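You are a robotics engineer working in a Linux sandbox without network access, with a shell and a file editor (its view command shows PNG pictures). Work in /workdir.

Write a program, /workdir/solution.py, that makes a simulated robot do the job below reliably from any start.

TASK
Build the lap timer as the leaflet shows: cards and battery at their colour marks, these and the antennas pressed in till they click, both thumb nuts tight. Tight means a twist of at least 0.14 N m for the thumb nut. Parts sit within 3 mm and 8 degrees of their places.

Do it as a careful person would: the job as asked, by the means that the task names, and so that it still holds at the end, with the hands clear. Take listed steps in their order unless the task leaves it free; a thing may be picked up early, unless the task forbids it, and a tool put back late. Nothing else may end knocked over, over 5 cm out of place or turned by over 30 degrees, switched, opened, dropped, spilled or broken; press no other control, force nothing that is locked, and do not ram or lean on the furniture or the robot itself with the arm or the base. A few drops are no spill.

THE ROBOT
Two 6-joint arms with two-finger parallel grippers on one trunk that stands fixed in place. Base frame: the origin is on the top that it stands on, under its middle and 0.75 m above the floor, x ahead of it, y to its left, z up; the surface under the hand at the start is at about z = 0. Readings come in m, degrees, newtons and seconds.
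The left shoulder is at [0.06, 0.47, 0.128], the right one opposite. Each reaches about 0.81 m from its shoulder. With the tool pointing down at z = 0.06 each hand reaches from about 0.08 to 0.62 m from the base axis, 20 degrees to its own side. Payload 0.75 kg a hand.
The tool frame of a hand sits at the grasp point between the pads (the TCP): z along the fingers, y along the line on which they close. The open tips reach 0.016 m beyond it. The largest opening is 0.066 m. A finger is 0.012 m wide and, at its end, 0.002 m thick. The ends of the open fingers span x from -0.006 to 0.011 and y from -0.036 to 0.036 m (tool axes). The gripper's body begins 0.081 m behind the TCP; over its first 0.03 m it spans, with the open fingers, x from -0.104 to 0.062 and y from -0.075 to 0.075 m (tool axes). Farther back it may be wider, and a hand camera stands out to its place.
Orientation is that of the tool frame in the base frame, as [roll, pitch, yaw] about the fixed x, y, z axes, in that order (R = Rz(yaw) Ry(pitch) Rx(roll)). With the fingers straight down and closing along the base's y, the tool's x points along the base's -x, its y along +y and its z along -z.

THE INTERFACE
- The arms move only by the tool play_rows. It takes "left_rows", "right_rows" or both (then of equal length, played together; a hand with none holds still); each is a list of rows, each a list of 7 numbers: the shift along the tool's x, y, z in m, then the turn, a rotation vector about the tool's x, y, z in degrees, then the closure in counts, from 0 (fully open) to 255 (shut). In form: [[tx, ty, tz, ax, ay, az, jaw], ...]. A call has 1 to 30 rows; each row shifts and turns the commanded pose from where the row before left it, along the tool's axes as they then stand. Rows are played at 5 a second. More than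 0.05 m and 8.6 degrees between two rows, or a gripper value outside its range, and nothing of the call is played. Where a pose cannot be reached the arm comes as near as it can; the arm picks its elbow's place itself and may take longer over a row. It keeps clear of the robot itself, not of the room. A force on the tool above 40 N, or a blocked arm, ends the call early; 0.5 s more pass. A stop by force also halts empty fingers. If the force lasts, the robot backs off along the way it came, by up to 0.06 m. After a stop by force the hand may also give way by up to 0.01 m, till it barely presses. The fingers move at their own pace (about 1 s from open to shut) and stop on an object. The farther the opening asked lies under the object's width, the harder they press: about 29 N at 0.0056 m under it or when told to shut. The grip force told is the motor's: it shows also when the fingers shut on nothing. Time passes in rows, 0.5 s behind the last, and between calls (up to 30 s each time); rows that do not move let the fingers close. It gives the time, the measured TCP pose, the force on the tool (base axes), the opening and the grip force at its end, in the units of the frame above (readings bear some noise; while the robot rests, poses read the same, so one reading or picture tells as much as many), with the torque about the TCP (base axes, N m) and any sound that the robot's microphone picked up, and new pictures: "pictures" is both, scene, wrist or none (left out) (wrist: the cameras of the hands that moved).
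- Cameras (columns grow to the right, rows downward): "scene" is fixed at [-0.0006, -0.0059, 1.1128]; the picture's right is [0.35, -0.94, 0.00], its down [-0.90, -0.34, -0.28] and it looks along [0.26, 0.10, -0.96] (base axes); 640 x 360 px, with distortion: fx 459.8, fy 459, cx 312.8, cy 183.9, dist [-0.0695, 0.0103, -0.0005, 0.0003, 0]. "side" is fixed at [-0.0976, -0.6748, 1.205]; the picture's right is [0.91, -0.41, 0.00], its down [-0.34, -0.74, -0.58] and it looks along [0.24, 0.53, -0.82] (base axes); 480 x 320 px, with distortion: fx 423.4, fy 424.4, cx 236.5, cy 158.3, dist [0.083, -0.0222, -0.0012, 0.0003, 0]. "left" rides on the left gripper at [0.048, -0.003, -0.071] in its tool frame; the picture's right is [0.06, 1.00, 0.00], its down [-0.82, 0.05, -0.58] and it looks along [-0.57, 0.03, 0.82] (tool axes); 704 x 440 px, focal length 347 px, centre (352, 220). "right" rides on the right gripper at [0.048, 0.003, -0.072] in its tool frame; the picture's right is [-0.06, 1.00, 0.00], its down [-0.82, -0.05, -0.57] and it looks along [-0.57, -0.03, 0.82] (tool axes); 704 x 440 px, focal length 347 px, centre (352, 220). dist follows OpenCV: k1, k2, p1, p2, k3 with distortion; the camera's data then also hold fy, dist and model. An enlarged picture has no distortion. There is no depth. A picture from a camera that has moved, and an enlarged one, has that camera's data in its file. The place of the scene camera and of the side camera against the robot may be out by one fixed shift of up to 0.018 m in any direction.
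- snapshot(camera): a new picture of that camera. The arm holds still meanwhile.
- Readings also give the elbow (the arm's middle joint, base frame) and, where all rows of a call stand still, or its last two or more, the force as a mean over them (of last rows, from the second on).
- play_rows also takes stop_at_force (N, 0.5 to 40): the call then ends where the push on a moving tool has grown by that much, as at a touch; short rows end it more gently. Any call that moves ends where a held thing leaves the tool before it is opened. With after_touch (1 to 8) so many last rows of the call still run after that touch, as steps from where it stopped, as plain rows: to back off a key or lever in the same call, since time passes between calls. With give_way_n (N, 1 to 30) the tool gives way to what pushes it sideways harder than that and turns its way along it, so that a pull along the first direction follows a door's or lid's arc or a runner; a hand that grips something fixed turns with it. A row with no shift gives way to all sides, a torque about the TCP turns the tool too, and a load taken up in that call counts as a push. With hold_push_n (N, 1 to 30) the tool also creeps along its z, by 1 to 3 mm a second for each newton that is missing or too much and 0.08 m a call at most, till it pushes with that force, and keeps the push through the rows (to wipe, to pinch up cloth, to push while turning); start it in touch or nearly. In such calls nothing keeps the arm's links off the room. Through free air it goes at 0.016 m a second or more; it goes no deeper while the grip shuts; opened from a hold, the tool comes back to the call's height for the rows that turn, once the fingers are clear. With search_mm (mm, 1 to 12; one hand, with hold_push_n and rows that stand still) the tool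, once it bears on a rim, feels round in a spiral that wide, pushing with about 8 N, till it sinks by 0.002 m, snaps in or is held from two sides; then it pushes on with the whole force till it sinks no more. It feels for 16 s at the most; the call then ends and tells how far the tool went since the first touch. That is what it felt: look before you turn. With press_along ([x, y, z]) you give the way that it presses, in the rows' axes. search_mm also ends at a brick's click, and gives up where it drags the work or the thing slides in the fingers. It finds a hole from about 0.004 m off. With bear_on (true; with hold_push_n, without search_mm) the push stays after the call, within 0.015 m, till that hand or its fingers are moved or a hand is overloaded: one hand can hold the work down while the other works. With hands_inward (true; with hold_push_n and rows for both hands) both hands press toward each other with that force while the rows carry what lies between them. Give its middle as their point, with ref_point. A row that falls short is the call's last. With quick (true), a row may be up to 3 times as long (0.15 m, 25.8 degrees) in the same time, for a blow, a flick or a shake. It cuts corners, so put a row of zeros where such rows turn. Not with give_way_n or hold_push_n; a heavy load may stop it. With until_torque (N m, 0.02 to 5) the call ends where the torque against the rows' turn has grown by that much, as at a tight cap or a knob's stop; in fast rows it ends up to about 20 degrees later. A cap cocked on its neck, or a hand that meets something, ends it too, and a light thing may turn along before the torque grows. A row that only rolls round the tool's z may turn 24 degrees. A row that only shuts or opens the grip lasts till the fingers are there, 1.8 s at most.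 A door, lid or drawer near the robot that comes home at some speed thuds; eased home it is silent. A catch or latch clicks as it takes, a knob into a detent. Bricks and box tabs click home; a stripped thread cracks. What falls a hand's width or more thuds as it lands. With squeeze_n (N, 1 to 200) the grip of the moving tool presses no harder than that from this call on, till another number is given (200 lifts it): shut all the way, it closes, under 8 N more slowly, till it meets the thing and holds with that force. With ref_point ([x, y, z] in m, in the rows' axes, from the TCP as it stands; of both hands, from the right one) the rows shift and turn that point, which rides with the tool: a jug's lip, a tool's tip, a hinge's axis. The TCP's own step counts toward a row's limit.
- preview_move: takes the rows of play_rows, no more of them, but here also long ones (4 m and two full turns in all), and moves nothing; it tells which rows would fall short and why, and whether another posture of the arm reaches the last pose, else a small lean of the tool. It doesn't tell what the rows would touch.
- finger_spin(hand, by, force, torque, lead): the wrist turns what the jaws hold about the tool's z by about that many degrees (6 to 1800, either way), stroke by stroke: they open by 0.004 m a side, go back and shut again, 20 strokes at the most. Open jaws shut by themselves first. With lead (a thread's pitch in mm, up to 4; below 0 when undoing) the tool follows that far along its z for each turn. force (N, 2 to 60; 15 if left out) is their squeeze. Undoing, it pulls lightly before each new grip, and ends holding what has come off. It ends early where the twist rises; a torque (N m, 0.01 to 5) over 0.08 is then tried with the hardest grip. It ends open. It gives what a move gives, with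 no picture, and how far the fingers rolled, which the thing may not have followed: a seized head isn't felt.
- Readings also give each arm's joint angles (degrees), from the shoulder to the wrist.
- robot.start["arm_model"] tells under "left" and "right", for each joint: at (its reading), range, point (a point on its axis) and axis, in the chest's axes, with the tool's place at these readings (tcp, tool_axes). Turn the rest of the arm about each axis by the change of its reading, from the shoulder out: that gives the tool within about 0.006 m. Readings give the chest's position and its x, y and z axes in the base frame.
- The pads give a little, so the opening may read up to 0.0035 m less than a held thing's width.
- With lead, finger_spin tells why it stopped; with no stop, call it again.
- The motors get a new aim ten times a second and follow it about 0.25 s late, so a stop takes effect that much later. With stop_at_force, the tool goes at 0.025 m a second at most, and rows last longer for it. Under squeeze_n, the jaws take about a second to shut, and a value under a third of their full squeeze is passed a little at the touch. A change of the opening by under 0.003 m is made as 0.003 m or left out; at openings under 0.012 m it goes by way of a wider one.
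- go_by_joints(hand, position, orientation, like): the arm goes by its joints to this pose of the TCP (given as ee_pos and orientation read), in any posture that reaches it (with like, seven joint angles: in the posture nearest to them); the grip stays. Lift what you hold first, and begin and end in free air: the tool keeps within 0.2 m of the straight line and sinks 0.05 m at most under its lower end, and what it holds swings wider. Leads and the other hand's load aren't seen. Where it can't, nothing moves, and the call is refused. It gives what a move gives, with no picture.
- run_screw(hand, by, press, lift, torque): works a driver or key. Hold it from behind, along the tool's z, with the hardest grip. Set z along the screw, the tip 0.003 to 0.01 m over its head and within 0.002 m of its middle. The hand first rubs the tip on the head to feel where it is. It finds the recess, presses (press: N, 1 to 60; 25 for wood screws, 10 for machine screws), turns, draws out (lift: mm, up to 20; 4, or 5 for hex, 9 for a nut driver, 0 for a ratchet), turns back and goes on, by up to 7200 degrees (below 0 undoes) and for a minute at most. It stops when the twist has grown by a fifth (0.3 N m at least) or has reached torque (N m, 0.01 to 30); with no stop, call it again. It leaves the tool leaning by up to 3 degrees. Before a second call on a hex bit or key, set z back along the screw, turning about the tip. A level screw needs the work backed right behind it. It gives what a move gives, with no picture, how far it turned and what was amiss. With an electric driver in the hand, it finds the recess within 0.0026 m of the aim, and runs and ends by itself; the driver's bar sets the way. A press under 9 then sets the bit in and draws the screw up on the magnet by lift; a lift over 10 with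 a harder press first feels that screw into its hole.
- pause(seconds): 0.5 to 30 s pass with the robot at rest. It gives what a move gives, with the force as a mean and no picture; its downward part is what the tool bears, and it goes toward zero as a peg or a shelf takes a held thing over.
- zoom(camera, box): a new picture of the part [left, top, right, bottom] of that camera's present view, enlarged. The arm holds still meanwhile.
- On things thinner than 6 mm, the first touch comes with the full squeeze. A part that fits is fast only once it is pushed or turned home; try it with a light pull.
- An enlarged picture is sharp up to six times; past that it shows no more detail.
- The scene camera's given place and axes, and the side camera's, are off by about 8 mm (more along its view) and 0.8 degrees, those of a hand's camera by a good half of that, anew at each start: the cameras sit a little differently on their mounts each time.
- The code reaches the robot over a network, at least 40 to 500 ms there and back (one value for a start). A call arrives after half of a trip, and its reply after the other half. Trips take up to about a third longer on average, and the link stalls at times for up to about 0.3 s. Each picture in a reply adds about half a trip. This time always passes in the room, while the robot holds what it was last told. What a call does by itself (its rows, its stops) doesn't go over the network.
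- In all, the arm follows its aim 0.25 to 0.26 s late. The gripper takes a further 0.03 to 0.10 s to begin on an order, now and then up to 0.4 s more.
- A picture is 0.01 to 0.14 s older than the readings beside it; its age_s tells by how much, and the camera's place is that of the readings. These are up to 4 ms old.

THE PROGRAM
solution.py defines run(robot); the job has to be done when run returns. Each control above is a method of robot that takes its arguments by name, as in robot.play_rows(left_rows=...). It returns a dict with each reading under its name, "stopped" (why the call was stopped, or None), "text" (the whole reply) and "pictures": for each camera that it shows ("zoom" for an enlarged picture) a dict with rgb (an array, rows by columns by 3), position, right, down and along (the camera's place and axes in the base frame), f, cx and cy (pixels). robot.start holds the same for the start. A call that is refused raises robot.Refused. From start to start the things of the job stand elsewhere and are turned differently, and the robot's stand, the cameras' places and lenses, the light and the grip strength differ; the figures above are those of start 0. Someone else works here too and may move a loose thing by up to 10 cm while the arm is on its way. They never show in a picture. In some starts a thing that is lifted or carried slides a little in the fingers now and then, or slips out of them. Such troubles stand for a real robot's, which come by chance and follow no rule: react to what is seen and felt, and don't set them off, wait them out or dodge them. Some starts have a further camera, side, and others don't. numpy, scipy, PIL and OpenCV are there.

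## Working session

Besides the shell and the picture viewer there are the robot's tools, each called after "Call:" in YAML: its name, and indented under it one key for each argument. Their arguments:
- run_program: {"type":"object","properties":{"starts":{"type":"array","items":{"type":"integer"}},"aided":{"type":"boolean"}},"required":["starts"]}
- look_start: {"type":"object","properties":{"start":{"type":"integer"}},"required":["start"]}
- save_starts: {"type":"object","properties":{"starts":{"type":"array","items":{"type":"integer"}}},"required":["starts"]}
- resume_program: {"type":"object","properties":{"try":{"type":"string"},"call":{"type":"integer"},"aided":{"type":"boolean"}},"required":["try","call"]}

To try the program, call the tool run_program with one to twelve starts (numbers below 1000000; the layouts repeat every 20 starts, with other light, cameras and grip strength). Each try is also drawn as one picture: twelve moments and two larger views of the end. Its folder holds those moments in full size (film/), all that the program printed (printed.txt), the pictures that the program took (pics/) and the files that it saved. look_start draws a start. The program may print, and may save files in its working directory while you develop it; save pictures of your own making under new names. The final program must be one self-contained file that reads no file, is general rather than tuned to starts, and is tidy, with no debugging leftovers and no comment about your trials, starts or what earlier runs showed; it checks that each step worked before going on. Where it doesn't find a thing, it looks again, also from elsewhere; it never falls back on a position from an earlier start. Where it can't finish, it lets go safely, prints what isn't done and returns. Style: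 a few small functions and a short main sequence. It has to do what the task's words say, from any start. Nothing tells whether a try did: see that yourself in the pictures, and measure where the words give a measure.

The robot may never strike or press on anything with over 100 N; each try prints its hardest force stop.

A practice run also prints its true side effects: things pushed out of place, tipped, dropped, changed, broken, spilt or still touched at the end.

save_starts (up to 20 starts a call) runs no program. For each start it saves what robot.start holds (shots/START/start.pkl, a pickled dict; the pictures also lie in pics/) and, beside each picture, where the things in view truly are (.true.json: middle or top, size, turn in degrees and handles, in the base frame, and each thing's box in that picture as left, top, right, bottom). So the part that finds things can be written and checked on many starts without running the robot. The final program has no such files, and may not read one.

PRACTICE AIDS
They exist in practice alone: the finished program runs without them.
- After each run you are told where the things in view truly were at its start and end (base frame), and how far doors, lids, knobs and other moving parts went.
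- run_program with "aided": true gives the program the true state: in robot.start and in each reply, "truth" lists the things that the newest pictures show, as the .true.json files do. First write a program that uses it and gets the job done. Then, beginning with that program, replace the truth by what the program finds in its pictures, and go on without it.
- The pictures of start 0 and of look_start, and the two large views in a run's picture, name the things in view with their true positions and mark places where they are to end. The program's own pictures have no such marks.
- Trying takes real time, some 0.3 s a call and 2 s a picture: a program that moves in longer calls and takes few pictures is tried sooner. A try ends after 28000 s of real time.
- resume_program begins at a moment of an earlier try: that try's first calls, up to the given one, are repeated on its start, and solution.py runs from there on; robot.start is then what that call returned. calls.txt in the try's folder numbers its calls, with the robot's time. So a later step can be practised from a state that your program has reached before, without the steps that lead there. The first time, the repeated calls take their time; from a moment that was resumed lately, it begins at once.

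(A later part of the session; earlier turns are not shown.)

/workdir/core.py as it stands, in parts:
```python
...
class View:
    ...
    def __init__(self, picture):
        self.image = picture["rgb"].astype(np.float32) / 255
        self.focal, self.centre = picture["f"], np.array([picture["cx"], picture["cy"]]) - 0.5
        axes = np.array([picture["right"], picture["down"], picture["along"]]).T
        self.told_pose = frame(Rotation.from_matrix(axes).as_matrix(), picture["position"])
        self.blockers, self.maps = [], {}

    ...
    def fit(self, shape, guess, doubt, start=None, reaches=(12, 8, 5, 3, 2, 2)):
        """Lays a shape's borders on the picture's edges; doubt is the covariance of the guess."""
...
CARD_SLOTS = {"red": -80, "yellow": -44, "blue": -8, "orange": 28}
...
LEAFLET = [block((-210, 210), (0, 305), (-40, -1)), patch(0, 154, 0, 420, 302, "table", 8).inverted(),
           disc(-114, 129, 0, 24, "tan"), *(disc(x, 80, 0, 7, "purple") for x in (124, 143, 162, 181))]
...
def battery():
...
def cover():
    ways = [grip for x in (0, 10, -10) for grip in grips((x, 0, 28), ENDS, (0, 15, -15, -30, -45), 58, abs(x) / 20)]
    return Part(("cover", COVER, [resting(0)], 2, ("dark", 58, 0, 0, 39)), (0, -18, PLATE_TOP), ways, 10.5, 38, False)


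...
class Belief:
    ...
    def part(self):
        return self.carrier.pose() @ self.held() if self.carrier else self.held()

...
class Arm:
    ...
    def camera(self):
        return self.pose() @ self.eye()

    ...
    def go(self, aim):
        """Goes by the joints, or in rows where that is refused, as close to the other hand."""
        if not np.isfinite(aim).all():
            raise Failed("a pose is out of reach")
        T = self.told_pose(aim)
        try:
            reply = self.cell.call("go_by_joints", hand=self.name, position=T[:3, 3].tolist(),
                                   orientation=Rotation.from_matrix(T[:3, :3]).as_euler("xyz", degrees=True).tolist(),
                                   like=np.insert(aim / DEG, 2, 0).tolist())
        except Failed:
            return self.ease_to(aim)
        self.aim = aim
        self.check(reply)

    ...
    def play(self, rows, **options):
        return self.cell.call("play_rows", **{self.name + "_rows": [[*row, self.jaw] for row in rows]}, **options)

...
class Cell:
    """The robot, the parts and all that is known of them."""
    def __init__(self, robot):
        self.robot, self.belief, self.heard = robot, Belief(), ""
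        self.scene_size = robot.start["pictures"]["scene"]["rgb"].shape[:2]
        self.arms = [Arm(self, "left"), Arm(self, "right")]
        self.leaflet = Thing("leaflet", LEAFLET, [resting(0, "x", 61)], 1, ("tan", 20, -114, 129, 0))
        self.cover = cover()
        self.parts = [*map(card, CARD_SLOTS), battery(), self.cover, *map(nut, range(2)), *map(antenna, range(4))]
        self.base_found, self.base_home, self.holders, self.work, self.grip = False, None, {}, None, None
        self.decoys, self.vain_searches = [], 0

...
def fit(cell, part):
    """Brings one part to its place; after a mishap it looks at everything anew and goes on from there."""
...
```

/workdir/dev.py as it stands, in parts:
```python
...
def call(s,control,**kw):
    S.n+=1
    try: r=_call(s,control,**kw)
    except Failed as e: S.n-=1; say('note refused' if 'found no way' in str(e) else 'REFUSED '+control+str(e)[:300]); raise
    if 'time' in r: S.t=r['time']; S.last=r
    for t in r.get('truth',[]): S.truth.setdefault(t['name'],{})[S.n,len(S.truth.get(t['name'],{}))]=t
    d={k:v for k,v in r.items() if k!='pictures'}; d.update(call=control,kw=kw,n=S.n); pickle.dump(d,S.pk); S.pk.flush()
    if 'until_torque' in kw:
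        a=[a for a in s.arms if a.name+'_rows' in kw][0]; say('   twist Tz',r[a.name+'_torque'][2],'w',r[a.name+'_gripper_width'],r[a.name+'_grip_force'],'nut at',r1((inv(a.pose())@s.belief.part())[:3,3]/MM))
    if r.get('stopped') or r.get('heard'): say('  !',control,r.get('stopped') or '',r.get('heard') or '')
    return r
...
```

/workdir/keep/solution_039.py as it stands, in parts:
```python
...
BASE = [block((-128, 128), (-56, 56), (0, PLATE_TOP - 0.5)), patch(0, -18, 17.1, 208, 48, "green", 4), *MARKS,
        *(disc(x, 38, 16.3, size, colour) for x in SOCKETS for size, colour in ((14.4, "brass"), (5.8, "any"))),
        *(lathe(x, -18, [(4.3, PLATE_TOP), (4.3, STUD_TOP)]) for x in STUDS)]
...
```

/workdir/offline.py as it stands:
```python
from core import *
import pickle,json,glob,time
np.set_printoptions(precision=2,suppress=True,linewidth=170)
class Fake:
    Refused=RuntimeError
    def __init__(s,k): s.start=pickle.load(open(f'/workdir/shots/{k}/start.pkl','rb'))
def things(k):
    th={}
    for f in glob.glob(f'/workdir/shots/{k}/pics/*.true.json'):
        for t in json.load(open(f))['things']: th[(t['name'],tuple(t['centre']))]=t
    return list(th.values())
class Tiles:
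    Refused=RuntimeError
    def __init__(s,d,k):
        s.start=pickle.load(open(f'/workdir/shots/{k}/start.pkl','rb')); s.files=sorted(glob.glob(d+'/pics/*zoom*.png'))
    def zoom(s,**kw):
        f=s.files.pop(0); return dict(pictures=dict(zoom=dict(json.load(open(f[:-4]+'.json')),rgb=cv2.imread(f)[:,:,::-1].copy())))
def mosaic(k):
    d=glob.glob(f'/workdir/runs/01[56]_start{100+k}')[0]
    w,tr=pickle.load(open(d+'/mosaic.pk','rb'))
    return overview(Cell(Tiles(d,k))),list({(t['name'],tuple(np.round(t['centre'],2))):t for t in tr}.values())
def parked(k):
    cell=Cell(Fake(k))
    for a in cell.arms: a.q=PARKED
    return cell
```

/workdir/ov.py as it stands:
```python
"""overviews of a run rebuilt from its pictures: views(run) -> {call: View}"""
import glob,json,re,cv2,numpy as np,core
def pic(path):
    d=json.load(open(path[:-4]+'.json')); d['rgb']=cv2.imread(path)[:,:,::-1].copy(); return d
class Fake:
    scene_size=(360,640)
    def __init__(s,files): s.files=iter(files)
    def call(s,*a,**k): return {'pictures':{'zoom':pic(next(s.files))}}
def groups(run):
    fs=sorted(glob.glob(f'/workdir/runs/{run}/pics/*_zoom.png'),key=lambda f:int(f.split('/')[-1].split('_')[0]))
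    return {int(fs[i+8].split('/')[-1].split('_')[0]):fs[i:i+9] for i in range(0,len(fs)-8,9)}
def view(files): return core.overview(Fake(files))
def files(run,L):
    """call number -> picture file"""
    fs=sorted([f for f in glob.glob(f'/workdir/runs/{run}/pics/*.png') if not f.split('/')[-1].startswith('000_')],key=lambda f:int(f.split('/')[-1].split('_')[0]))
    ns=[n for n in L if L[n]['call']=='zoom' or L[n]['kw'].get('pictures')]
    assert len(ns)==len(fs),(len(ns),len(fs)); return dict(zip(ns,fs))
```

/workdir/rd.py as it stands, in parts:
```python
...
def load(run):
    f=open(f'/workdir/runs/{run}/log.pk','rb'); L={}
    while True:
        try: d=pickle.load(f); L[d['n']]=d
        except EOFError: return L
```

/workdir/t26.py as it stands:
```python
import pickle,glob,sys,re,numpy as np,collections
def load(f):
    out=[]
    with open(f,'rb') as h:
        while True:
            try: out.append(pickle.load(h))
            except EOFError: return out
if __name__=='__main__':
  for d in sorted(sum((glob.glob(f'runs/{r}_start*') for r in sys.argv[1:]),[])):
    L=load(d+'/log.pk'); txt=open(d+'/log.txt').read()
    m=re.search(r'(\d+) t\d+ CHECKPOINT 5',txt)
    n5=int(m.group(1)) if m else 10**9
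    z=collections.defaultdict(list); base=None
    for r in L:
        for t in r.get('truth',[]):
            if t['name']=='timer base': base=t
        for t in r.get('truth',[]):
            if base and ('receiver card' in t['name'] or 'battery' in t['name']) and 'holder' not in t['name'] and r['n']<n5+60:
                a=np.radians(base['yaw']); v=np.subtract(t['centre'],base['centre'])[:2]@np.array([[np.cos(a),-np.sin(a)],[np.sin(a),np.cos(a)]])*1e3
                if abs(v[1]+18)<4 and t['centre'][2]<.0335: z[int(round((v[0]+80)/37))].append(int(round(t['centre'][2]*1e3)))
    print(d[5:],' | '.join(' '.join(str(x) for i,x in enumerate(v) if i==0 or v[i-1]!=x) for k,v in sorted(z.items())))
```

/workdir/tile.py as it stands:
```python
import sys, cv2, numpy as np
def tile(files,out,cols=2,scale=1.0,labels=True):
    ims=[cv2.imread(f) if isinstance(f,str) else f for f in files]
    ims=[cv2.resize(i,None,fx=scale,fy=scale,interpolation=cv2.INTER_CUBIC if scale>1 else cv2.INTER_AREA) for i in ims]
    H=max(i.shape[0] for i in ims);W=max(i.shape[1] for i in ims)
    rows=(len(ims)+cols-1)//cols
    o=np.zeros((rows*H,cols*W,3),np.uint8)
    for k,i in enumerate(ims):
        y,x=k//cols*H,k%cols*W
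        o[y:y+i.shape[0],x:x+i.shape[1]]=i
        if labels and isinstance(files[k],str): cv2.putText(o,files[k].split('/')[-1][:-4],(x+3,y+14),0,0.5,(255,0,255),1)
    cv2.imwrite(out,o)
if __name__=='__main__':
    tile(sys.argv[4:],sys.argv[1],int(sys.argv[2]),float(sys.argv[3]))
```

Call:
run_program:
  starts: [340,342,344,347,350,351,353,355,356,359]

```text
start 340: the program ran to its end; ended at 1365 s after 949 calls; force stops 0; side effects: none; picture: runs/039_start340/film.png
truly, at the start (base frame, m): timer base middle [0.346, 0.02, 0.031], turned -90.0 degrees; timer cover middle [0.461, 0.395, 0.02], turned 115.0 degrees; receiver card middle [0.265, 0.309, 0.026], turned -159.0 degrees; receiver card middle [0.238, 0.379, 0.025], turned -159.0 degrees; receiver card middle [0.279, 0.273, 0.026], turned -159.0 degrees; receiver card middle [0.251, 0.344, 0.025], turned -159.0 degrees; timer battery middle [0.203, 0.129, 0.011], turned -56.0 degrees; thumb nut middle [0.401, -0.19, 0.007], turned 154.0 degrees; thumb nut middle [0.124, -0.289, 0.007], turned 78.0 degrees; antenna middle [0.342, -0.206, 0.043], turned 177.0 degrees; antenna middle [0.34, -0.253, 0.043], turned 177.0 degrees; antenna middle [0.337, -0.301, 0.043], turned 177.0 degrees; antenna middle [0.334, -0.349, 0.043], turned 177.0 degrees; card holder middle [0.269, 0.306, 0.007], turned -69.0 degrees; antenna holder middle [0.338, -0.277, 0.007], turned -93.0 degrees; leaflet middle [0.577, 0.006, 0.133], turned -86.0 degrees
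truly, at the end (base frame, m): timer base middle [0.342, 0.019, 0.031], turned -90.0 degrees; timer cover middle [0.324, 0.019, 0.036], turned 90.0 degrees; receiver card middle [0.323, 0.027, 0.029], turned -1.0 degrees; thumb nut middle [0.324, 0.131, 0.061], turned -54.0 degrees; thumb nut middle [0.322, -0.093, 0.062], turned -178.0 degrees; antenna middle [0.38, 0.1, 0.045], turned 151.0 degrees; antenna middle [0.38, 0.046, 0.045], turned -18.0 degrees; antenna middle [0.379, -0.008, 0.045], turned 104.0 degrees; antenna middle [0.379, -0.062, 0.045], turned -154.0 degrees; card holder middle [0.266, 0.306, 0.007], turned -68.0 degrees; cracked boom middle [0.268, 0.691, 0.024], turned -82.0 degrees; antenna holder middle [0.337, -0.278, 0.007], turned -93.0 degrees
thumb nut 2: stopped (right hand): the held thing left the tool; the commanded pose is now the measured one

start 342: the program ran to its end; ended at 1351 s after 927 calls; force stops 0; side effects: none; picture: runs/039_start342/film.png
truly, at the start (base frame, m): timer base middle [0.287, -0.029, 0.031], turned -36.0 degrees; timer cover middle [0.482, 0.32, 0.02], turned -119.0 degrees; receiver card middle [0.325, 0.235, 0.026], turned -175.0 degrees; receiver card middle [0.318, 0.31, 0.025], turned -175.0 degrees; receiver card middle [0.328, 0.197, 0.026], turned -175.0 degrees; receiver card middle [0.321, 0.273, 0.025], turned -175.0 degrees; timer battery middle [0.213, 0.152, 0.011], turned 75.0 degrees; thumb nut middle [0.239, -0.239, 0.007], turned 128.0 degrees; thumb nut middle [0.316, -0.358, 0.007], turned -115.0 degrees; antenna middle [0.392, -0.203, 0.043], turned -166.0 degrees; antenna middle [0.404, -0.25, 0.043], turned -166.0 degrees; antenna middle [0.416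, -0.296, 0.043], turned -166.0 degrees; antenna middle [0.428, -0.343, 0.043], turned -166.0 degrees; card holder middle [0.328, 0.232, 0.007], turned -85.0 degrees; antenna holder middle [0.41, -0.273, 0.007], turned -76.0 degrees; leaflet middle [0.587, -0.068, 0.133], turned -94.0 degrees
truly, at the end (base frame, m): timer base middle [0.287, -0.028, 0.031], turned -38.0 degrees; timer cover middle [0.276, -0.043, 0.036], turned 142.0 degrees; receiver card middle [0.212, 0.006, 0.029], turned -128.0 degrees; receiver card middle [0.24, -0.016, 0.029], turned -128.0 degrees; receiver card middle [0.269, -0.038, 0.029], turned -129.0 degrees; receiver card middle [0.297, -0.06, 0.029], turned 51.0 degrees; timer battery middle [0.331, -0.087, 0.029], turned -128.0 degrees; thumb nut middle [0.187, 0.026, 0.061], turned 21.0 degrees; thumb nut middle [0.363, -0.112, 0.062], turned 39.0 degrees; antenna middle [0.246, 0.051, 0.045], turned -21.0 degrees; antenna middle [0.288, 0.018, 0.045], turned -113.0 degrees; antenna middle [0.331, -0.016, 0.045], turned -139.0 degrees; antenna middle [0.373, -0.049, 0.045], turned -143.0 degrees; cracked boom middle [0.268, 0.641, 0.024], turned -82.0 degrees; card holder middle [0.324, 0.232, 0.007], turned -85.0 degrees; antenna holder middle [0.409, -0.274, 0.007], turned -76.0 degrees
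cover: the cover has moved

start 344: the program ran to its end; ended at 1268 s after 981 calls; force stops 0; side effects: none; picture: runs/039_start344/film.png
truly, at the start (base frame, m): timer base middle [0.312, -0.144, 0.031], turned 177.0 degrees; timer cover middle [0.554, 0.164, 0.02], turned 16.0 degrees; receiver card middle [0.309, 0.168, 0.026], turned 177.0 degrees; receiver card middle [0.313, 0.244, 0.025], turned 177.0 degrees; receiver card middle [0.307, 0.13, 0.026], turned 177.0 degrees; receiver card middle [0.311, 0.206, 0.025], turned 177.0 degrees; timer battery middle [0.284, 0.028, 0.011], turned 126.0 degrees; thumb nut middle [0.272, -0.312, 0.007], turned -16.0 degrees; thumb nut middle [0.237, -0.366, 0.007], turned 162.0 degrees; antenna middle [0.418, -0.267, 0.043], turned 175.0 degrees; antenna middle [0.414, -0.314, 0.043], turned 175.0 degrees; antenna middle [0.409, -0.362, 0.043], turned 175.0 degrees; antenna middle [0.405, -0.41, 0.043], turned 175.0 degrees; card holder middle [0.312, 0.164, 0.007], turned -93.0 degrees; antenna holder middle [0.411, -0.338, 0.007], turned -95.0 degrees; leaflet middle [0.579, -0.159, 0.133], turned -93.0 degrees
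truly, at the end (base frame, m): timer base middle [0.309, -0.154, 0.031], turned 176.0 degrees; timer cover middle [0.31, -0.136, 0.036], turned 176.0 degrees; receiver card middle [0.391, -0.141, 0.029], turned 86.0 degrees; receiver card middle [0.355, -0.138, 0.029], turned 86.0 degrees; receiver card middle [0.319, -0.136, 0.029], turned -94.0 degrees; receiver card middle [0.283, -0.133, 0.029], turned 85.0 degrees; timer battery middle [0.239, -0.13, 0.029], turned 86.0 degrees; thumb nut middle [0.422, -0.143, 0.061], turned -120.0 degrees; thumb nut middle [0.199, -0.127, 0.062], turned -92.0 degrees; antenna middle [0.387, -0.197, 0.045], turned -158.0 degrees; antenna middle [0.334, -0.193, 0.045], turned -169.0 degrees; antenna middle [0.28, -0.189, 0.045], turned -147.0 degrees; antenna middle [0.226, -0.185, 0.045], turned -139.0 degrees; cracked boom middle [0.268, 0.591, 0.024], turned -82.0 degrees; antenna holder middle [0.409, -0.339, 0.007], turned -95.0 degrees; card holder middle [0.31, 0.163, 0.007], turned -93.0 degrees

start 347: the program ran to its end; ended at 1347 s after 906 calls; force stops 0; side effects: none; picture: runs/039_start347/film.png
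truly, at the start (base frame, m): timer base middle [0.237, -0.027, 0.031], turned -16.0 degrees; timer cover middle [0.507, 0.246, 0.02], turned 26.0 degrees; receiver card middle [0.283, 0.207, 0.025], turned 180.0 degrees; receiver card middle [0.282, 0.283, 0.025], turned -180.0 degrees; receiver card middle [0.283, 0.17, 0.026], turned -180.0 degrees; receiver card middle [0.282, 0.245, 0.025], turned 180.0 degrees; timer battery middle [0.212, 0.166, 0.011], turned -157.0 degrees; thumb nut middle [0.267, -0.293, 0.007], turned -26.0 degrees; thumb nut middle [0.13, -0.264, 0.007], turned 144.0 degrees; antenna middle [0.335, -0.284, 0.043], turned -178.0 degrees; antenna middle [0.337, -0.332, 0.043], turned -178.0 degrees; antenna middle [0.339, -0.38, 0.043], turned -178.0 degrees; antenna middle [0.341, -0.428, 0.043], turned -178.0 degrees; leaflet middle [0.519, -0.123, 0.133], turned -95.0 degrees; antenna holder middle [0.338, -0.356, 0.007], turned -88.0 degrees; card holder middle [0.286, 0.204, 0.007], turned -90.0 degrees
truly, at the end (base frame, m): timer base middle [0.236, -0.029, 0.031], turned -16.0 degrees; timer cover middle [0.231, -0.047, 0.036], turned -16.0 degrees; receiver card middle [0.154, -0.025, 0.029], turned -106.0 degrees; receiver card middle [0.188, -0.035, 0.029], turned -106.0 degrees; receiver card middle [0.223, -0.045, 0.029], turned -106.0 degrees; receiver card middle [0.257, -0.055, 0.029], turned 74.0 degrees; timer battery middle [0.299, -0.068, 0.029], turned -106.0 degrees; thumb nut middle [0.338, -0.079, 0.062], turned -47.0 degrees; thumb nut middle [0.123, -0.016, 0.061], turned 29.0 degrees; antenna middle [0.169, 0.029, 0.045], turned -134.0 degrees; antenna middle [0.22, 0.014, 0.045], turned -176.0 degrees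; antenna middle [0.272, -0.001, 0.045], turned -52.0 degrees; antenna middle [0.324, -0.017, 0.045], turned -120.0 degrees; cracked boom middle [0.218, 0.591, 0.024], turned -82.0 degrees; antenna holder middle [0.337, -0.356, 0.007], turned -88.0 degrees; card holder middle [0.281, 0.205, 0.007], turned -89.0 degrees

start 350: the program ran to its end; ended at 1287 s after 996 calls; force stops 0; side effects: none; picture: runs/039_start350/film.png
truly, at the start (base frame, m): timer base middle [0.212, -0.084, 0.031], turned -161.0 degrees; timer cover middle [0.428, 0.235, 0.02], turned 141.0 degrees; receiver card middle [0.182, 0.162, 0.025], turned 179.0 degrees; receiver card middle [0.182, 0.238, 0.025], turned 179.0 degrees; receiver card middle [0.181, 0.125, 0.026], turned 180.0 degrees; receiver card middle [0.182, 0.201, 0.025], turned 180.0 degrees; timer battery middle [0.333, 0.047, 0.011], turned -24.0 degrees; thumb nut middle [0.228, -0.222, 0.007], turned -162.0 degrees; thumb nut middle [0.037, -0.318, 0.007], turned 114.0 degrees; antenna middle [0.243, -0.312, 0.043], turned -163.0 degrees; antenna middle [0.257, -0.357, 0.043], turned -163.0 degrees; antenna middle [0.272, -0.403, 0.043], turned -163.0 degrees; antenna middle [0.286, -0.449, 0.043], turned -163.0 degrees; card holder middle [0.185, 0.159, 0.007], turned -90.0 degrees; leaflet middle [0.487, -0.171, 0.133], turned -93.0 degrees; antenna holder middle [0.264, -0.38, 0.007], turned -73.0 degrees
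truly, at the end (base frame, m): timer base middle [0.213, -0.089, 0.031], turned -163.0 degrees; timer cover middle [0.207, -0.072, 0.036], turned -163.0 degrees; receiver card middle [0.284, -0.048, 0.029], turned 107.0 degrees; receiver card middle [0.249, -0.058, 0.029], turned -73.0 degrees; receiver card middle [0.215, -0.069, 0.029], turned -73.0 degrees; receiver card middle [0.181, -0.079, 0.029], turned -73.0 degrees; timer battery middle [0.139, -0.093, 0.029], turned 107.0 degrees; thumb nut middle [0.315, -0.039, 0.061], turned 74.0 degrees; thumb nut middle [0.1, -0.104, 0.062], turned -166.0 degrees; antenna middle [0.301, -0.101, 0.045], turned -145.0 degrees; antenna middle [0.25, -0.117, 0.045], turned -134.0 degrees; antenna middle [0.198, -0.133, 0.045], turned -43.0 degrees; antenna middle [0.146, -0.149, 0.045], turned -161.0 degrees; cracked boom middle [0.218, 0.591, 0.024], turned -82.0 degrees; antenna holder middle [0.262, -0.382, 0.007], turned -73.0 degrees; boom middle [0.243, 0.801, 0.024], turned -120.0 degrees
thumb nut 2: the hand did not get round the thumb nut 2

start 351: the program ran to its end; ended at 1586 s after 1058 calls; force stops 0; side effects: none; picture: runs/039_start351/film.png
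truly, at the start (base frame, m): timer base middle [0.329, -0.044, 0.031], turned 7.0 degrees; timer cover middle [0.398, 0.247, 0.02], turned -109.0 degrees; receiver card middle [0.241, 0.22, 0.025], turned 167.0 degrees; receiver card middle [0.258, 0.294, 0.025], turned 166.0 degrees; receiver card middle [0.233, 0.184, 0.026], turned 167.0 degrees; receiver card middle [0.25, 0.257, 0.025], turned 167.0 degrees; timer battery middle [0.284, 0.071, 0.011], turned -47.0 degrees; thumb nut middle [0.305, -0.181, 0.007], turned 105.0 degrees; thumb nut middle [0.405, -0.394, 0.007], turned -43.0 degrees; antenna middle [0.424, -0.169, 0.043], turned 180.0 degrees; antenna middle [0.424, -0.217, 0.043], turned 180.0 degrees; antenna middle [0.424, -0.265, 0.043], turned 180.0 degrees; antenna middle [0.424, -0.313, 0.043], turned 180.0 degrees; antenna holder middle [0.424, -0.241, 0.007], turned -90.0 degrees; card holder middle [0.243, 0.216, 0.007], turned -103.0 degrees; leaflet middle [0.617, -0.027, 0.133], turned -93.0 degrees
truly, at the end (base frame, m): timer base middle [0.327, -0.047, 0.031], turned 6.0 degrees; timer cover middle [0.33, -0.065, 0.036], turned -174.0 degrees; receiver card middle [0.25, -0.074, 0.029], turned -84.0 degrees; receiver card middle [0.286, -0.07, 0.029], turned 96.0 degrees; receiver card middle [0.321, -0.067, 0.029], turned 96.0 degrees; receiver card middle [0.357, -0.063, 0.029], turned 96.0 degrees; timer battery middle [0.401, -0.058, 0.029], turned -84.0 degrees; thumb nut middle [0.218, -0.078, 0.061], turned -65.0 degrees; thumb nut middle [0.441, -0.054, 0.062], turned 157.0 degrees; antenna middle [0.243, -0.019, 0.045], turned -175.0 degrees; antenna middle [0.297, -0.013, 0.045], turned 140.0 degrees; antenna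 middle [0.35, -0.007, 0.045], turned -70.0 degrees; antenna middle [0.404, -0.002, 0.045], turned 11.0 degrees; cracked boom middle [0.268, 0.591, 0.024], turned -82.0 degrees; card holder middle [0.241, 0.217, 0.007], turned -103.0 degrees; antenna holder middle [0.422, -0.243, 0.007], turned -90.0 degrees
orange card: the orange card twists in the fingers

start 353: the program ran to its end; ended at 1659 s after 995 calls; force stops 0; side effects: none; picture: runs/039_start353/film.png
truly, at the start (base frame, m): timer base middle [0.201, 0.006, 0.031], turned 179.0 degrees; timer cover middle [0.452, 0.186, 0.02], turned 9.0 degrees; receiver card middle [0.206, 0.224, 0.025], turned 179.0 degrees; receiver card middle [0.206, 0.3, 0.025], turned 179.0 degrees; receiver card middle [0.205, 0.186, 0.026], turned 180.0 degrees; receiver card middle [0.206, 0.262, 0.025], turned 180.0 degrees; timer battery middle [0.266, 0.169, 0.011], turned -91.0 degrees; thumb nut middle [0.163, -0.284, 0.007], turned 98.0 degrees; thumb nut middle [0.054, -0.201, 0.007], turned -6.0 degrees; antenna middle [0.246, -0.132, 0.043], turned -177.0 degrees; antenna middle [0.248, -0.18, 0.043], turned -177.0 degrees; antenna middle [0.25, -0.228, 0.043], turned -177.0 degrees; antenna middle [0.252, -0.276, 0.043], turned -177.0 degrees; card holder middle [0.209, 0.22, 0.007], turned -90.0 degrees; leaflet middle [0.499, -0.135, 0.133], turned -94.0 degrees; antenna holder middle [0.249, -0.204, 0.007], turned -87.0 degrees
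truly, at the end (base frame, m): timer base middle [0.247, 0.023, 0.031], turned 180.0 degrees; timer cover middle [0.247, 0.042, 0.036], turned 0.0 degrees; receiver card middle [0.327, 0.042, 0.029], turned -90.0 degrees; receiver card middle [0.291, 0.042, 0.029], turned -90.0 degrees; receiver card middle [0.255, 0.043, 0.029], turned -90.0 degrees; receiver card middle [0.219, 0.043, 0.029], turned -89.0 degrees; timer battery middle [0.175, 0.042, 0.029], turned 90.0 degrees; thumb nut middle [0.135, 0.043, 0.062], turned 3.0 degrees; thumb nut middle [0.359, 0.042, 0.061], turned -113.0 degrees; antenna middle [0.328, -0.014, 0.045], turned 115.0 degrees; antenna middle [0.274, -0.014, 0.045], turned -109.0 degrees; antenna middle [0.22, -0.014, 0.045], turned 114.0 degrees; antenna middle [0.166, -0.013, 0.045], turned -143.0 degrees; cracked boom middle [0.168, 0.591, 0.024], turned -82.0 degrees; card holder middle [0.206, 0.221, 0.007], turned -90.0 degrees; antenna holder middle [0.248, -0.206, 0.007], turned -87.0 degrees
battery: the battery is not where it was

start 355: the program ran to its end; ended at 1202 s after 900 calls; force stops 0; side effects: none; picture: runs/039_start355/film.png
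truly, at the start (base frame, m): timer base middle [0.304, -0.068, 0.031], turned -10.0 degrees; timer cover middle [0.439, 0.27, 0.02], turned 83.0 degrees; receiver card middle [0.242, 0.27, 0.025], turned 163.0 degrees; receiver card middle [0.231, 0.234, 0.026], turned 164.0 degrees; receiver card middle [0.252, 0.307, 0.025], turned 164.0 degrees; timer battery middle [0.341, 0.075, 0.011], turned -150.0 degrees; thumb nut middle [0.219, -0.19, 0.007], turned -69.0 degrees; thumb nut middle [0.178, -0.309, 0.007], turned 84.0 degrees; antenna middle [0.423, -0.216, 0.043], turned 174.0 degrees; antenna middle [0.419, -0.263, 0.043], turned 174.0 degrees; antenna middle [0.414, -0.311, 0.043], turned 174.0 degrees; antenna middle [0.409, -0.359, 0.043], turned 174.0 degrees; leaflet middle [0.614, -0.004, 0.133], turned -86.0 degrees; card holder middle [0.243, 0.266, 0.007], turned -106.0 degrees; antenna holder middle [0.416, -0.287, 0.007], turned -96.0 degrees
truly, at the end (base frame, m): timer base middle [0.3, -0.081, 0.031], turned -12.0 degrees; timer cover middle [0.297, -0.099, 0.036], turned 168.0 degrees; receiver card middle [0.218, -0.083, 0.029], turned 78.0 degrees; receiver card middle [0.253, -0.091, 0.029], turned -101.0 degrees; receiver card middle [0.289, -0.098, 0.029], turned -102.0 degrees; receiver card middle [0.324, -0.105, 0.029], turned -102.0 degrees; timer battery middle [0.367, -0.113, 0.03], turned -102.0 degrees; thumb nut middle [0.187, -0.077, 0.061], turned 175.0 degrees; thumb nut middle [0.406, -0.122, 0.062], turned 160.0 degrees; antenna middle [0.228, -0.029, 0.045], turned -73.0 degrees; antenna middle [0.281, -0.039, 0.045], turned 125.0 degrees; antenna middle [0.334, -0.05, 0.045], turned -164.0 degrees; antenna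 middle [0.387, -0.061, 0.045], turned -155.0 degrees; cracked boom middle [0.268, 0.641, 0.024], turned -82.0 degrees; card holder middle [0.239, 0.267, 0.007], turned -106.0 degrees; antenna holder middle [0.415, -0.288, 0.007], turned -96.0 degrees
cover: there is no view of the base

start 356: the program ran to its end; ended at 1344 s after 935 calls; force stops 0; side effects: none; picture: runs/039_start356/film.png
truly, at the start (base frame, m): timer base middle [0.286, -0.036, 0.031], turned 155.0 degrees; timer cover middle [0.488, 0.277, 0.02], turned 89.0 degrees; receiver card middle [0.28, 0.189, 0.026], turned -152.0 degrees; receiver card middle [0.244, 0.255, 0.025], turned -152.0 degrees; receiver card middle [0.298, 0.156, 0.026], turned -152.0 degrees; receiver card middle [0.262, 0.222, 0.025], turned -152.0 degrees; timer battery middle [0.088, 0.091, 0.011], turned -35.0 degrees; thumb nut middle [0.201, -0.272, 0.007], turned -55.0 degrees; thumb nut middle [0.162, -0.335, 0.007], turned -12.0 degrees; antenna middle [0.355, -0.189, 0.043], turned 171.0 degrees; antenna middle [0.348, -0.236, 0.043], turned 171.0 degrees; antenna middle [0.34, -0.283, 0.043], turned 171.0 degrees; antenna middle [0.332, -0.331, 0.043], turned 171.0 degrees; card holder middle [0.285, 0.187, 0.007], turned -62.0 degrees; antenna holder middle [0.344, -0.26, 0.007], turned -99.0 degrees; leaflet middle [0.565, -0.146, 0.133], turned -91.0 degrees
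truly, at the end (base frame, m): timer base middle [0.285, -0.039, 0.031], turned 151.0 degrees; timer cover middle [0.293, -0.023, 0.036], turned 151.0 degrees; receiver card middle [0.364, -0.061, 0.029], turned 62.0 degrees; receiver card middle [0.332, -0.043, 0.029], turned -119.0 degrees; receiver card middle [0.301, -0.026, 0.029], turned 61.0 degrees; receiver card middle [0.269, -0.009, 0.029], turned 61.0 degrees; timer battery middle [0.231, 0.012, 0.029], turned 61.0 degrees; thumb nut middle [0.392, -0.076, 0.061], turned -119.0 degrees; thumb nut middle [0.196, 0.032, 0.062], turned -45.0 degrees; antenna middle [0.338, -0.11, 0.045], turned -165.0 degrees; antenna middle [0.291, -0.084, 0.045], turned -159.0 degrees; antenna middle [0.243, -0.058, 0.045], turned -160.0 degrees; antenna middle [0.196, -0.032, 0.045], turned -159.0 degrees; cracked boom middle [0.218, 0.591, 0.024], turned -82.0 degrees; antenna holder middle [0.343, -0.26, 0.007], turned -99.0 degrees; card holder middle [0.284, 0.188, 0.007], turned -61.0 degrees

start 359: the program ran to its end; ended at 3894 s after 2778 calls; force stops 0; side effects: none; picture: runs/039_start359/film.png
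truly, at the start (base frame, m): timer base middle [0.321, -0.101, 0.031], turned -164.0 degrees; timer cover middle [0.523, 0.127, 0.02], turned -3.0 degrees; receiver card middle [0.265, 0.18, 0.025], turned 170.0 degrees; receiver card middle [0.277, 0.255, 0.025], turned 170.0 degrees; receiver card middle [0.258, 0.143, 0.026], turned 171.0 degrees; receiver card middle [0.271, 0.217, 0.025], turned 171.0 degrees; timer battery middle [0.152, -0.066, 0.011], turned 113.0 degrees; thumb nut middle [0.263, -0.282, 0.007], turned -57.0 degrees; thumb nut middle [0.168, -0.401, 0.007], turned -121.0 degrees; antenna middle [0.358, -0.253, 0.043], turned -162.0 degrees; antenna middle [0.373, -0.298, 0.043], turned -162.0 degrees; antenna middle [0.387, -0.344, 0.043], turned -162.0 degrees; antenna middle [0.402, -0.39, 0.043], turned -162.0 degrees; card holder middle [0.267, 0.176, 0.007], turned -99.0 degrees; antenna holder middle [0.38, -0.321, 0.007], turned -72.0 degrees; leaflet middle [0.609, -0.221, 0.133], turned -93.0 degrees
truly, at the end (base frame, m): timer base middle [0.321, -0.107, 0.031], turned -163.0 degrees; timer cover middle [0.315, -0.09, 0.036], turned -163.0 degrees; receiver card middle [0.357, -0.076, 0.029], turned -73.0 degrees; receiver card middle [0.323, -0.087, 0.029], turned 107.0 degrees; receiver card middle [0.288, -0.097, 0.029], turned -73.0 degrees; timer battery middle [0.246, -0.11, 0.029], turned 107.0 degrees; thumb nut middle [0.422, -0.056, 0.061], turned -164.0 degrees; thumb nut middle [0.208, -0.122, 0.062], turned -103.0 degrees; antenna middle [0.409, -0.119, 0.045], turned -154.0 degrees; antenna middle [0.357, -0.135, 0.045], turned -155.0 degrees; antenna middle [0.306, -0.151, 0.045], turned -63.0 degrees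; antenna middle [0.254, -0.166, 0.045], turned -115.0 degrees; cracked boom middle [0.268, 0.541, 0.024], turned -82.0 degrees; antenna holder middle [0.379, -0.322, 0.007], turned -72.0 degrees; boom middle [0.292, 0.751, 0.024], turned -120.0 degrees; card holder middle [0.265, 0.176, 0.007], turned -98.0 degrees
battery: the battery does not go in
battery: the battery does not go in
battery: the battery does not go in
battery: the battery does not go in
battery: the battery does not go in
battery: the battery does not go in
battery: the fingers missed the battery
thumb nut 2: the hand did not get round the thumb nut 2
```

```bash
cd /workdir
ls runs/039_start359/pics | grep -v zoom | grep png | sort -n | awk -F. '{printf "%s ", $1}' | cut -c1-1800; echo; grep -n zoom runs/039_start359/calls.txt | awk -F: 'NR%9==1{printf "%s ", $1}'
```

```text
000_left 000_right 000_scene 000_side 018_left 024_right 030_left 033_left 036_left 041_left 043_left 049_left 053_left 057_right 061_right 064_right 069_right 074_right 078_right 093_left 099_right 104_left 111_right 120_right 133_right 136_right 167_left 171_left 183_left 204_left 227_right 236_right 252_right 274_left 279_left 292_left 319_left 323_left 334_left 337_right 346_right 360_right 381_right 402_right 427_right 448_right 469_right 489_right 510_right 535_right 556_right 591_left 600_left 605_right 610_right 615_right 619_right 631_right 654_right 674_right 695_right 715_right 736_right 756_right 777_right 797_right 818_right 853_left 858_right 862_left 865_right 868_left 872_right 876_left 885_left 890_right 895_right 900_right 904_right 915_right 939_right 959_right 980_right 1004_right 1024_right 1045_right 1065_right 1089_right 1110_right 1145_left 1153_left 1158_right 1163_right 1168_right 1172_right 1183_right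 1203_right 1227_right 1255_right 1280_right 1300_right 1324_right 1353_right 1373_right 1401_right 1440_left 1445_right 1449_left 1456_left 1460_right 1465_right 1469_right 1474_right 1485_right 1508_right 1528_right 1548_right 1568_right 1587_right 1608_right 1628_right 1652_right 1672_right 1707_left 1712_right 1716_left 1719_right 1722_left 1726_right 1730_left 1739_left 1744_right 1749_right 1754_right 1758_right 1770_right 1797_right 1817_right 1838_right 1858_right 1878_right 1898_right 1922_right 1947_right 1967_right 2001_left 2006_right 2010_left 2014_right 2019_left 2022_right 2027_left 2035_left 2041_right 2045_left 2050_left 2085_left 2093_left 2099_right 2103_left 2111_left 2126_left 2149_left 2153_left 2165_left 2170_left 2176_right 2180_right 2189_right 2191_right 2208_right 2215_right 2220_right 2230_right 2251_right 2265_right 22

5 65 535 789 1075 1366 1630 1921 1996 2403 
```

View /workdir/runs/039_start359/film.png

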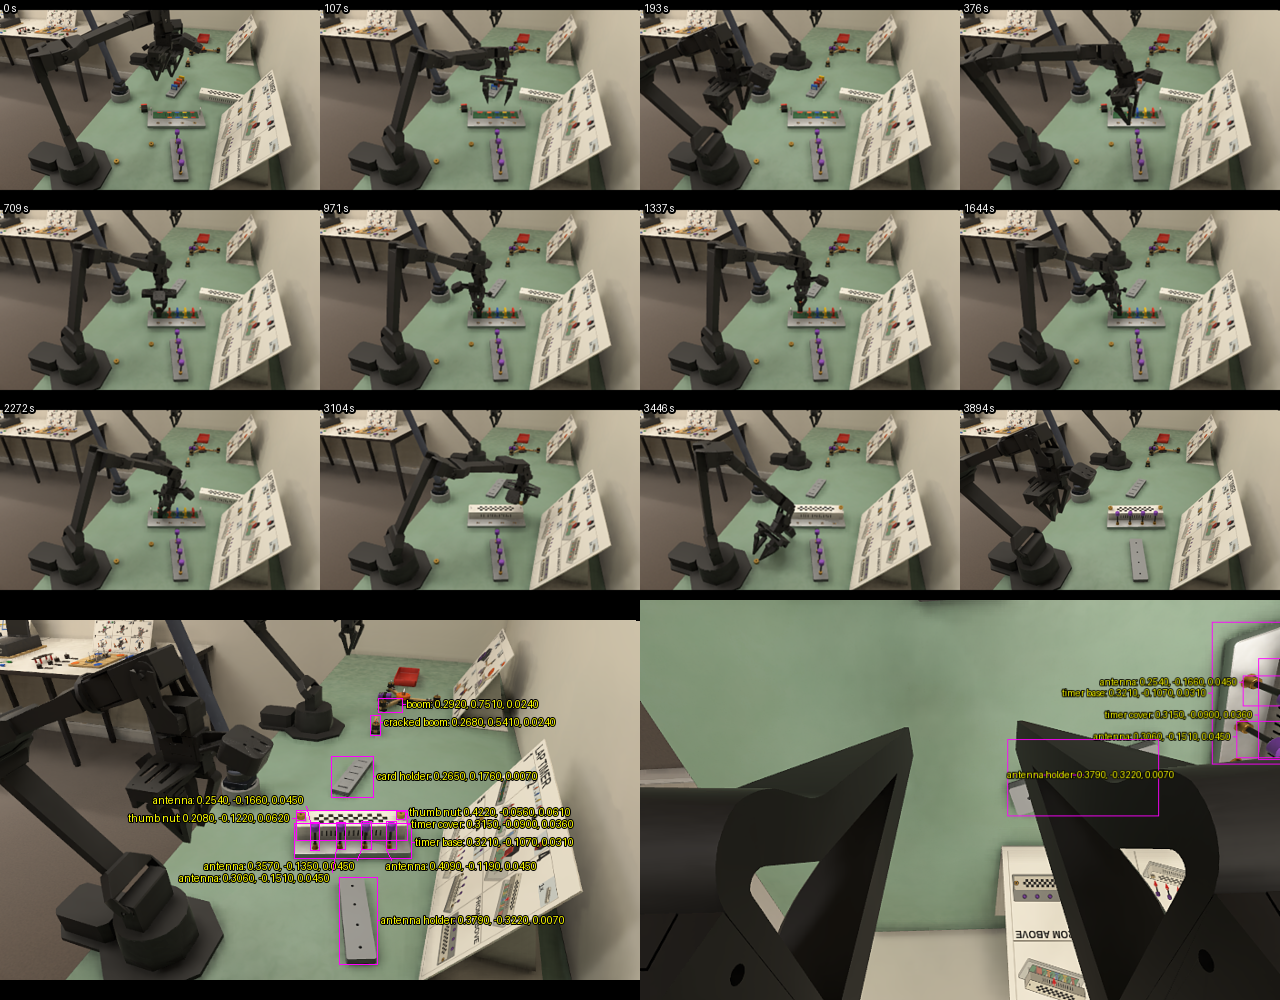

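```bash
cd /workdir && P=runs/039_start359/pics; python3 tile.py v/a.png 4 0.68 $P/319_left.png $P/323_left.png $P/334_left.png $P/337_right.png $P/346_right.png $P/360_right.png $P/591_left.png $P/600_left.png $P/615_right.png $P/631_right.png $P/2035_left.png $P/2045_left.png $P/2050_left.png $P/2085_left.png $P/2111_left.png $P/2126_left.png
```

```text
(no output)
```

View /workdir/v/a.png

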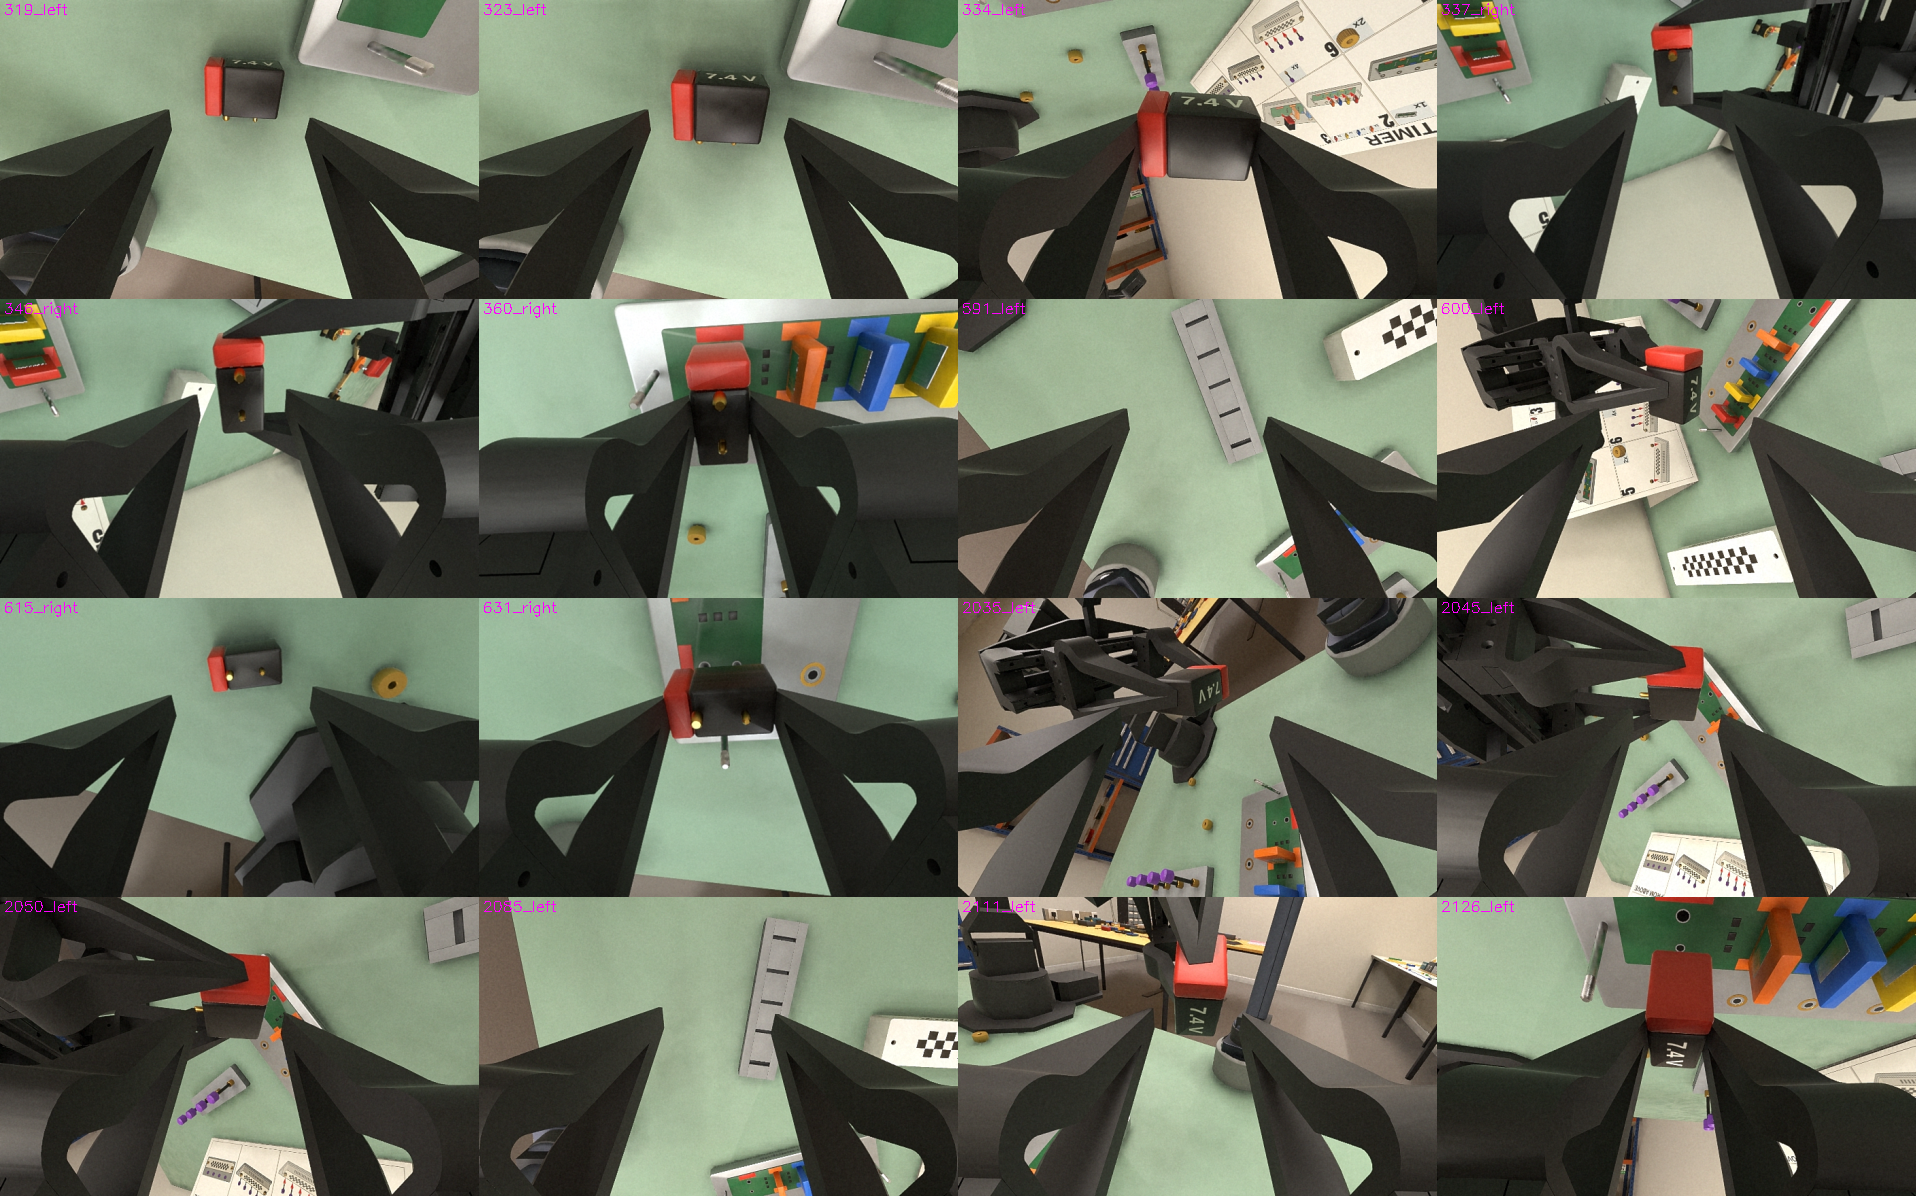

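```bash
cd /workdir; cat > rp.py <<'E'
"""offline replay of a logged run from a checkpoint"""
from offline import *
import ov,core
from t26 import load
class Off(Exception): pass
class Replay:
    class Refused(Exception): pass
    def __init__(s,run,n):
        s.L={r['n']:r for r in load(f'runs/{run}/log.pk')}; s.F=ov.files(run,s.L); s.n=n
    def __getattr__(s,control):
        def f(**kw):
            r=s.L.get(s.n+1)
            if r is None: raise Off('end')
            if r['call']!=control:
                if control=='go_by_joints' and r['call']=='play_rows': raise s.Refused('found no way')
                raise Off(f'{s.n+1} {control} vs {r["call"]}')
            if control=='go_by_joints' and norm(np.subtract(kw['position'],r['kw']['position']))>.01: raise Off(f'{s.n+1} goal differs')
            s.n+=1; r=dict(r)
            if s.n in s.F: r['pictures']={s.F[s.n].split('_')[-1][:-4]:ov.pic(s.F[s.n])}
            return r
        return f
def restore(run,tag):
    cell,n,t=pickle.load(open(f'runs/{run}/ck_{tag}.pk','rb')); cell.robot=Replay(run,n)
    for p,f in zip(cell.parts,[*map(card, CARD_SLOTS), battery(), cover(), *map(nut, range(2)), *map(antenna, range(4))]): p.shape=f.shape
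    cell.leaflet.shape=LEAFLET; cell.vain_searches=getattr(cell,'vain_searches',0)
    return cell
E
cat > t31.py <<'E'
from rp import *
import sys
out=[]
_see=Cell.see_work
def see(s,arm,view):
    _see(s,arm,view)
    out.append((run,s.robot.n,bool(s.belief.carrier is arm),np.uint8(view.image*255+.5),view.focal,view.centre,view.blockers,inv(arm.camera())@s.belief.part()))
Cell.see_work=see
for run in sys.argv[2:]:
    cell=restore(run,4); k=len(out)
    try: fit(cell,cell.parts[4]); print(run,'ok',len(out)-k,flush=True)
    except (Off,Failed) as e: print(run,'off',e,len(out)-k,flush=True)
pickle.dump(out,open(sys.argv[1],'wb'))
E
export OMP_NUM_THREADS=1; (python3 t31.py v/batA.pk $(cd runs; ls -d 038_start*) > /tmp/a.txt 2>&1 & python3 t31.py v/batB.pk $(cd runs; ls -d 035_start*) > /tmp/b.txt 2>&1; wait); cat /tmp/a.txt /tmp/b.txt
```

```text
038_start320 ok 6
038_start321 ok 6
038_start322 ok 6
038_start323 ok 6
038_start325 ok 6
038_start326 ok 6
038_start328 ok 3
038_start329 ok 6
038_start333 ok 6
038_start334 ok 6
038_start337 ok 3
038_start338 ok 6
035_start281 off 270 goal differs 5
035_start282 off 268 goal differs 5
035_start283 off 251 goal differs 5
035_start285 off 278 goal differs 5
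035_start286 off 271 goal differs 5
035_start288 off 251 goal differs 2
035_start289 off 279 goal differs 5
035_start292 off 377 goal differs 2
035_start294 off 285 goal differs 5
035_start297 off 231 goal differs 2
035_start298 off 311 goal differs 5
035_start299 off 306 goal differs 5
```

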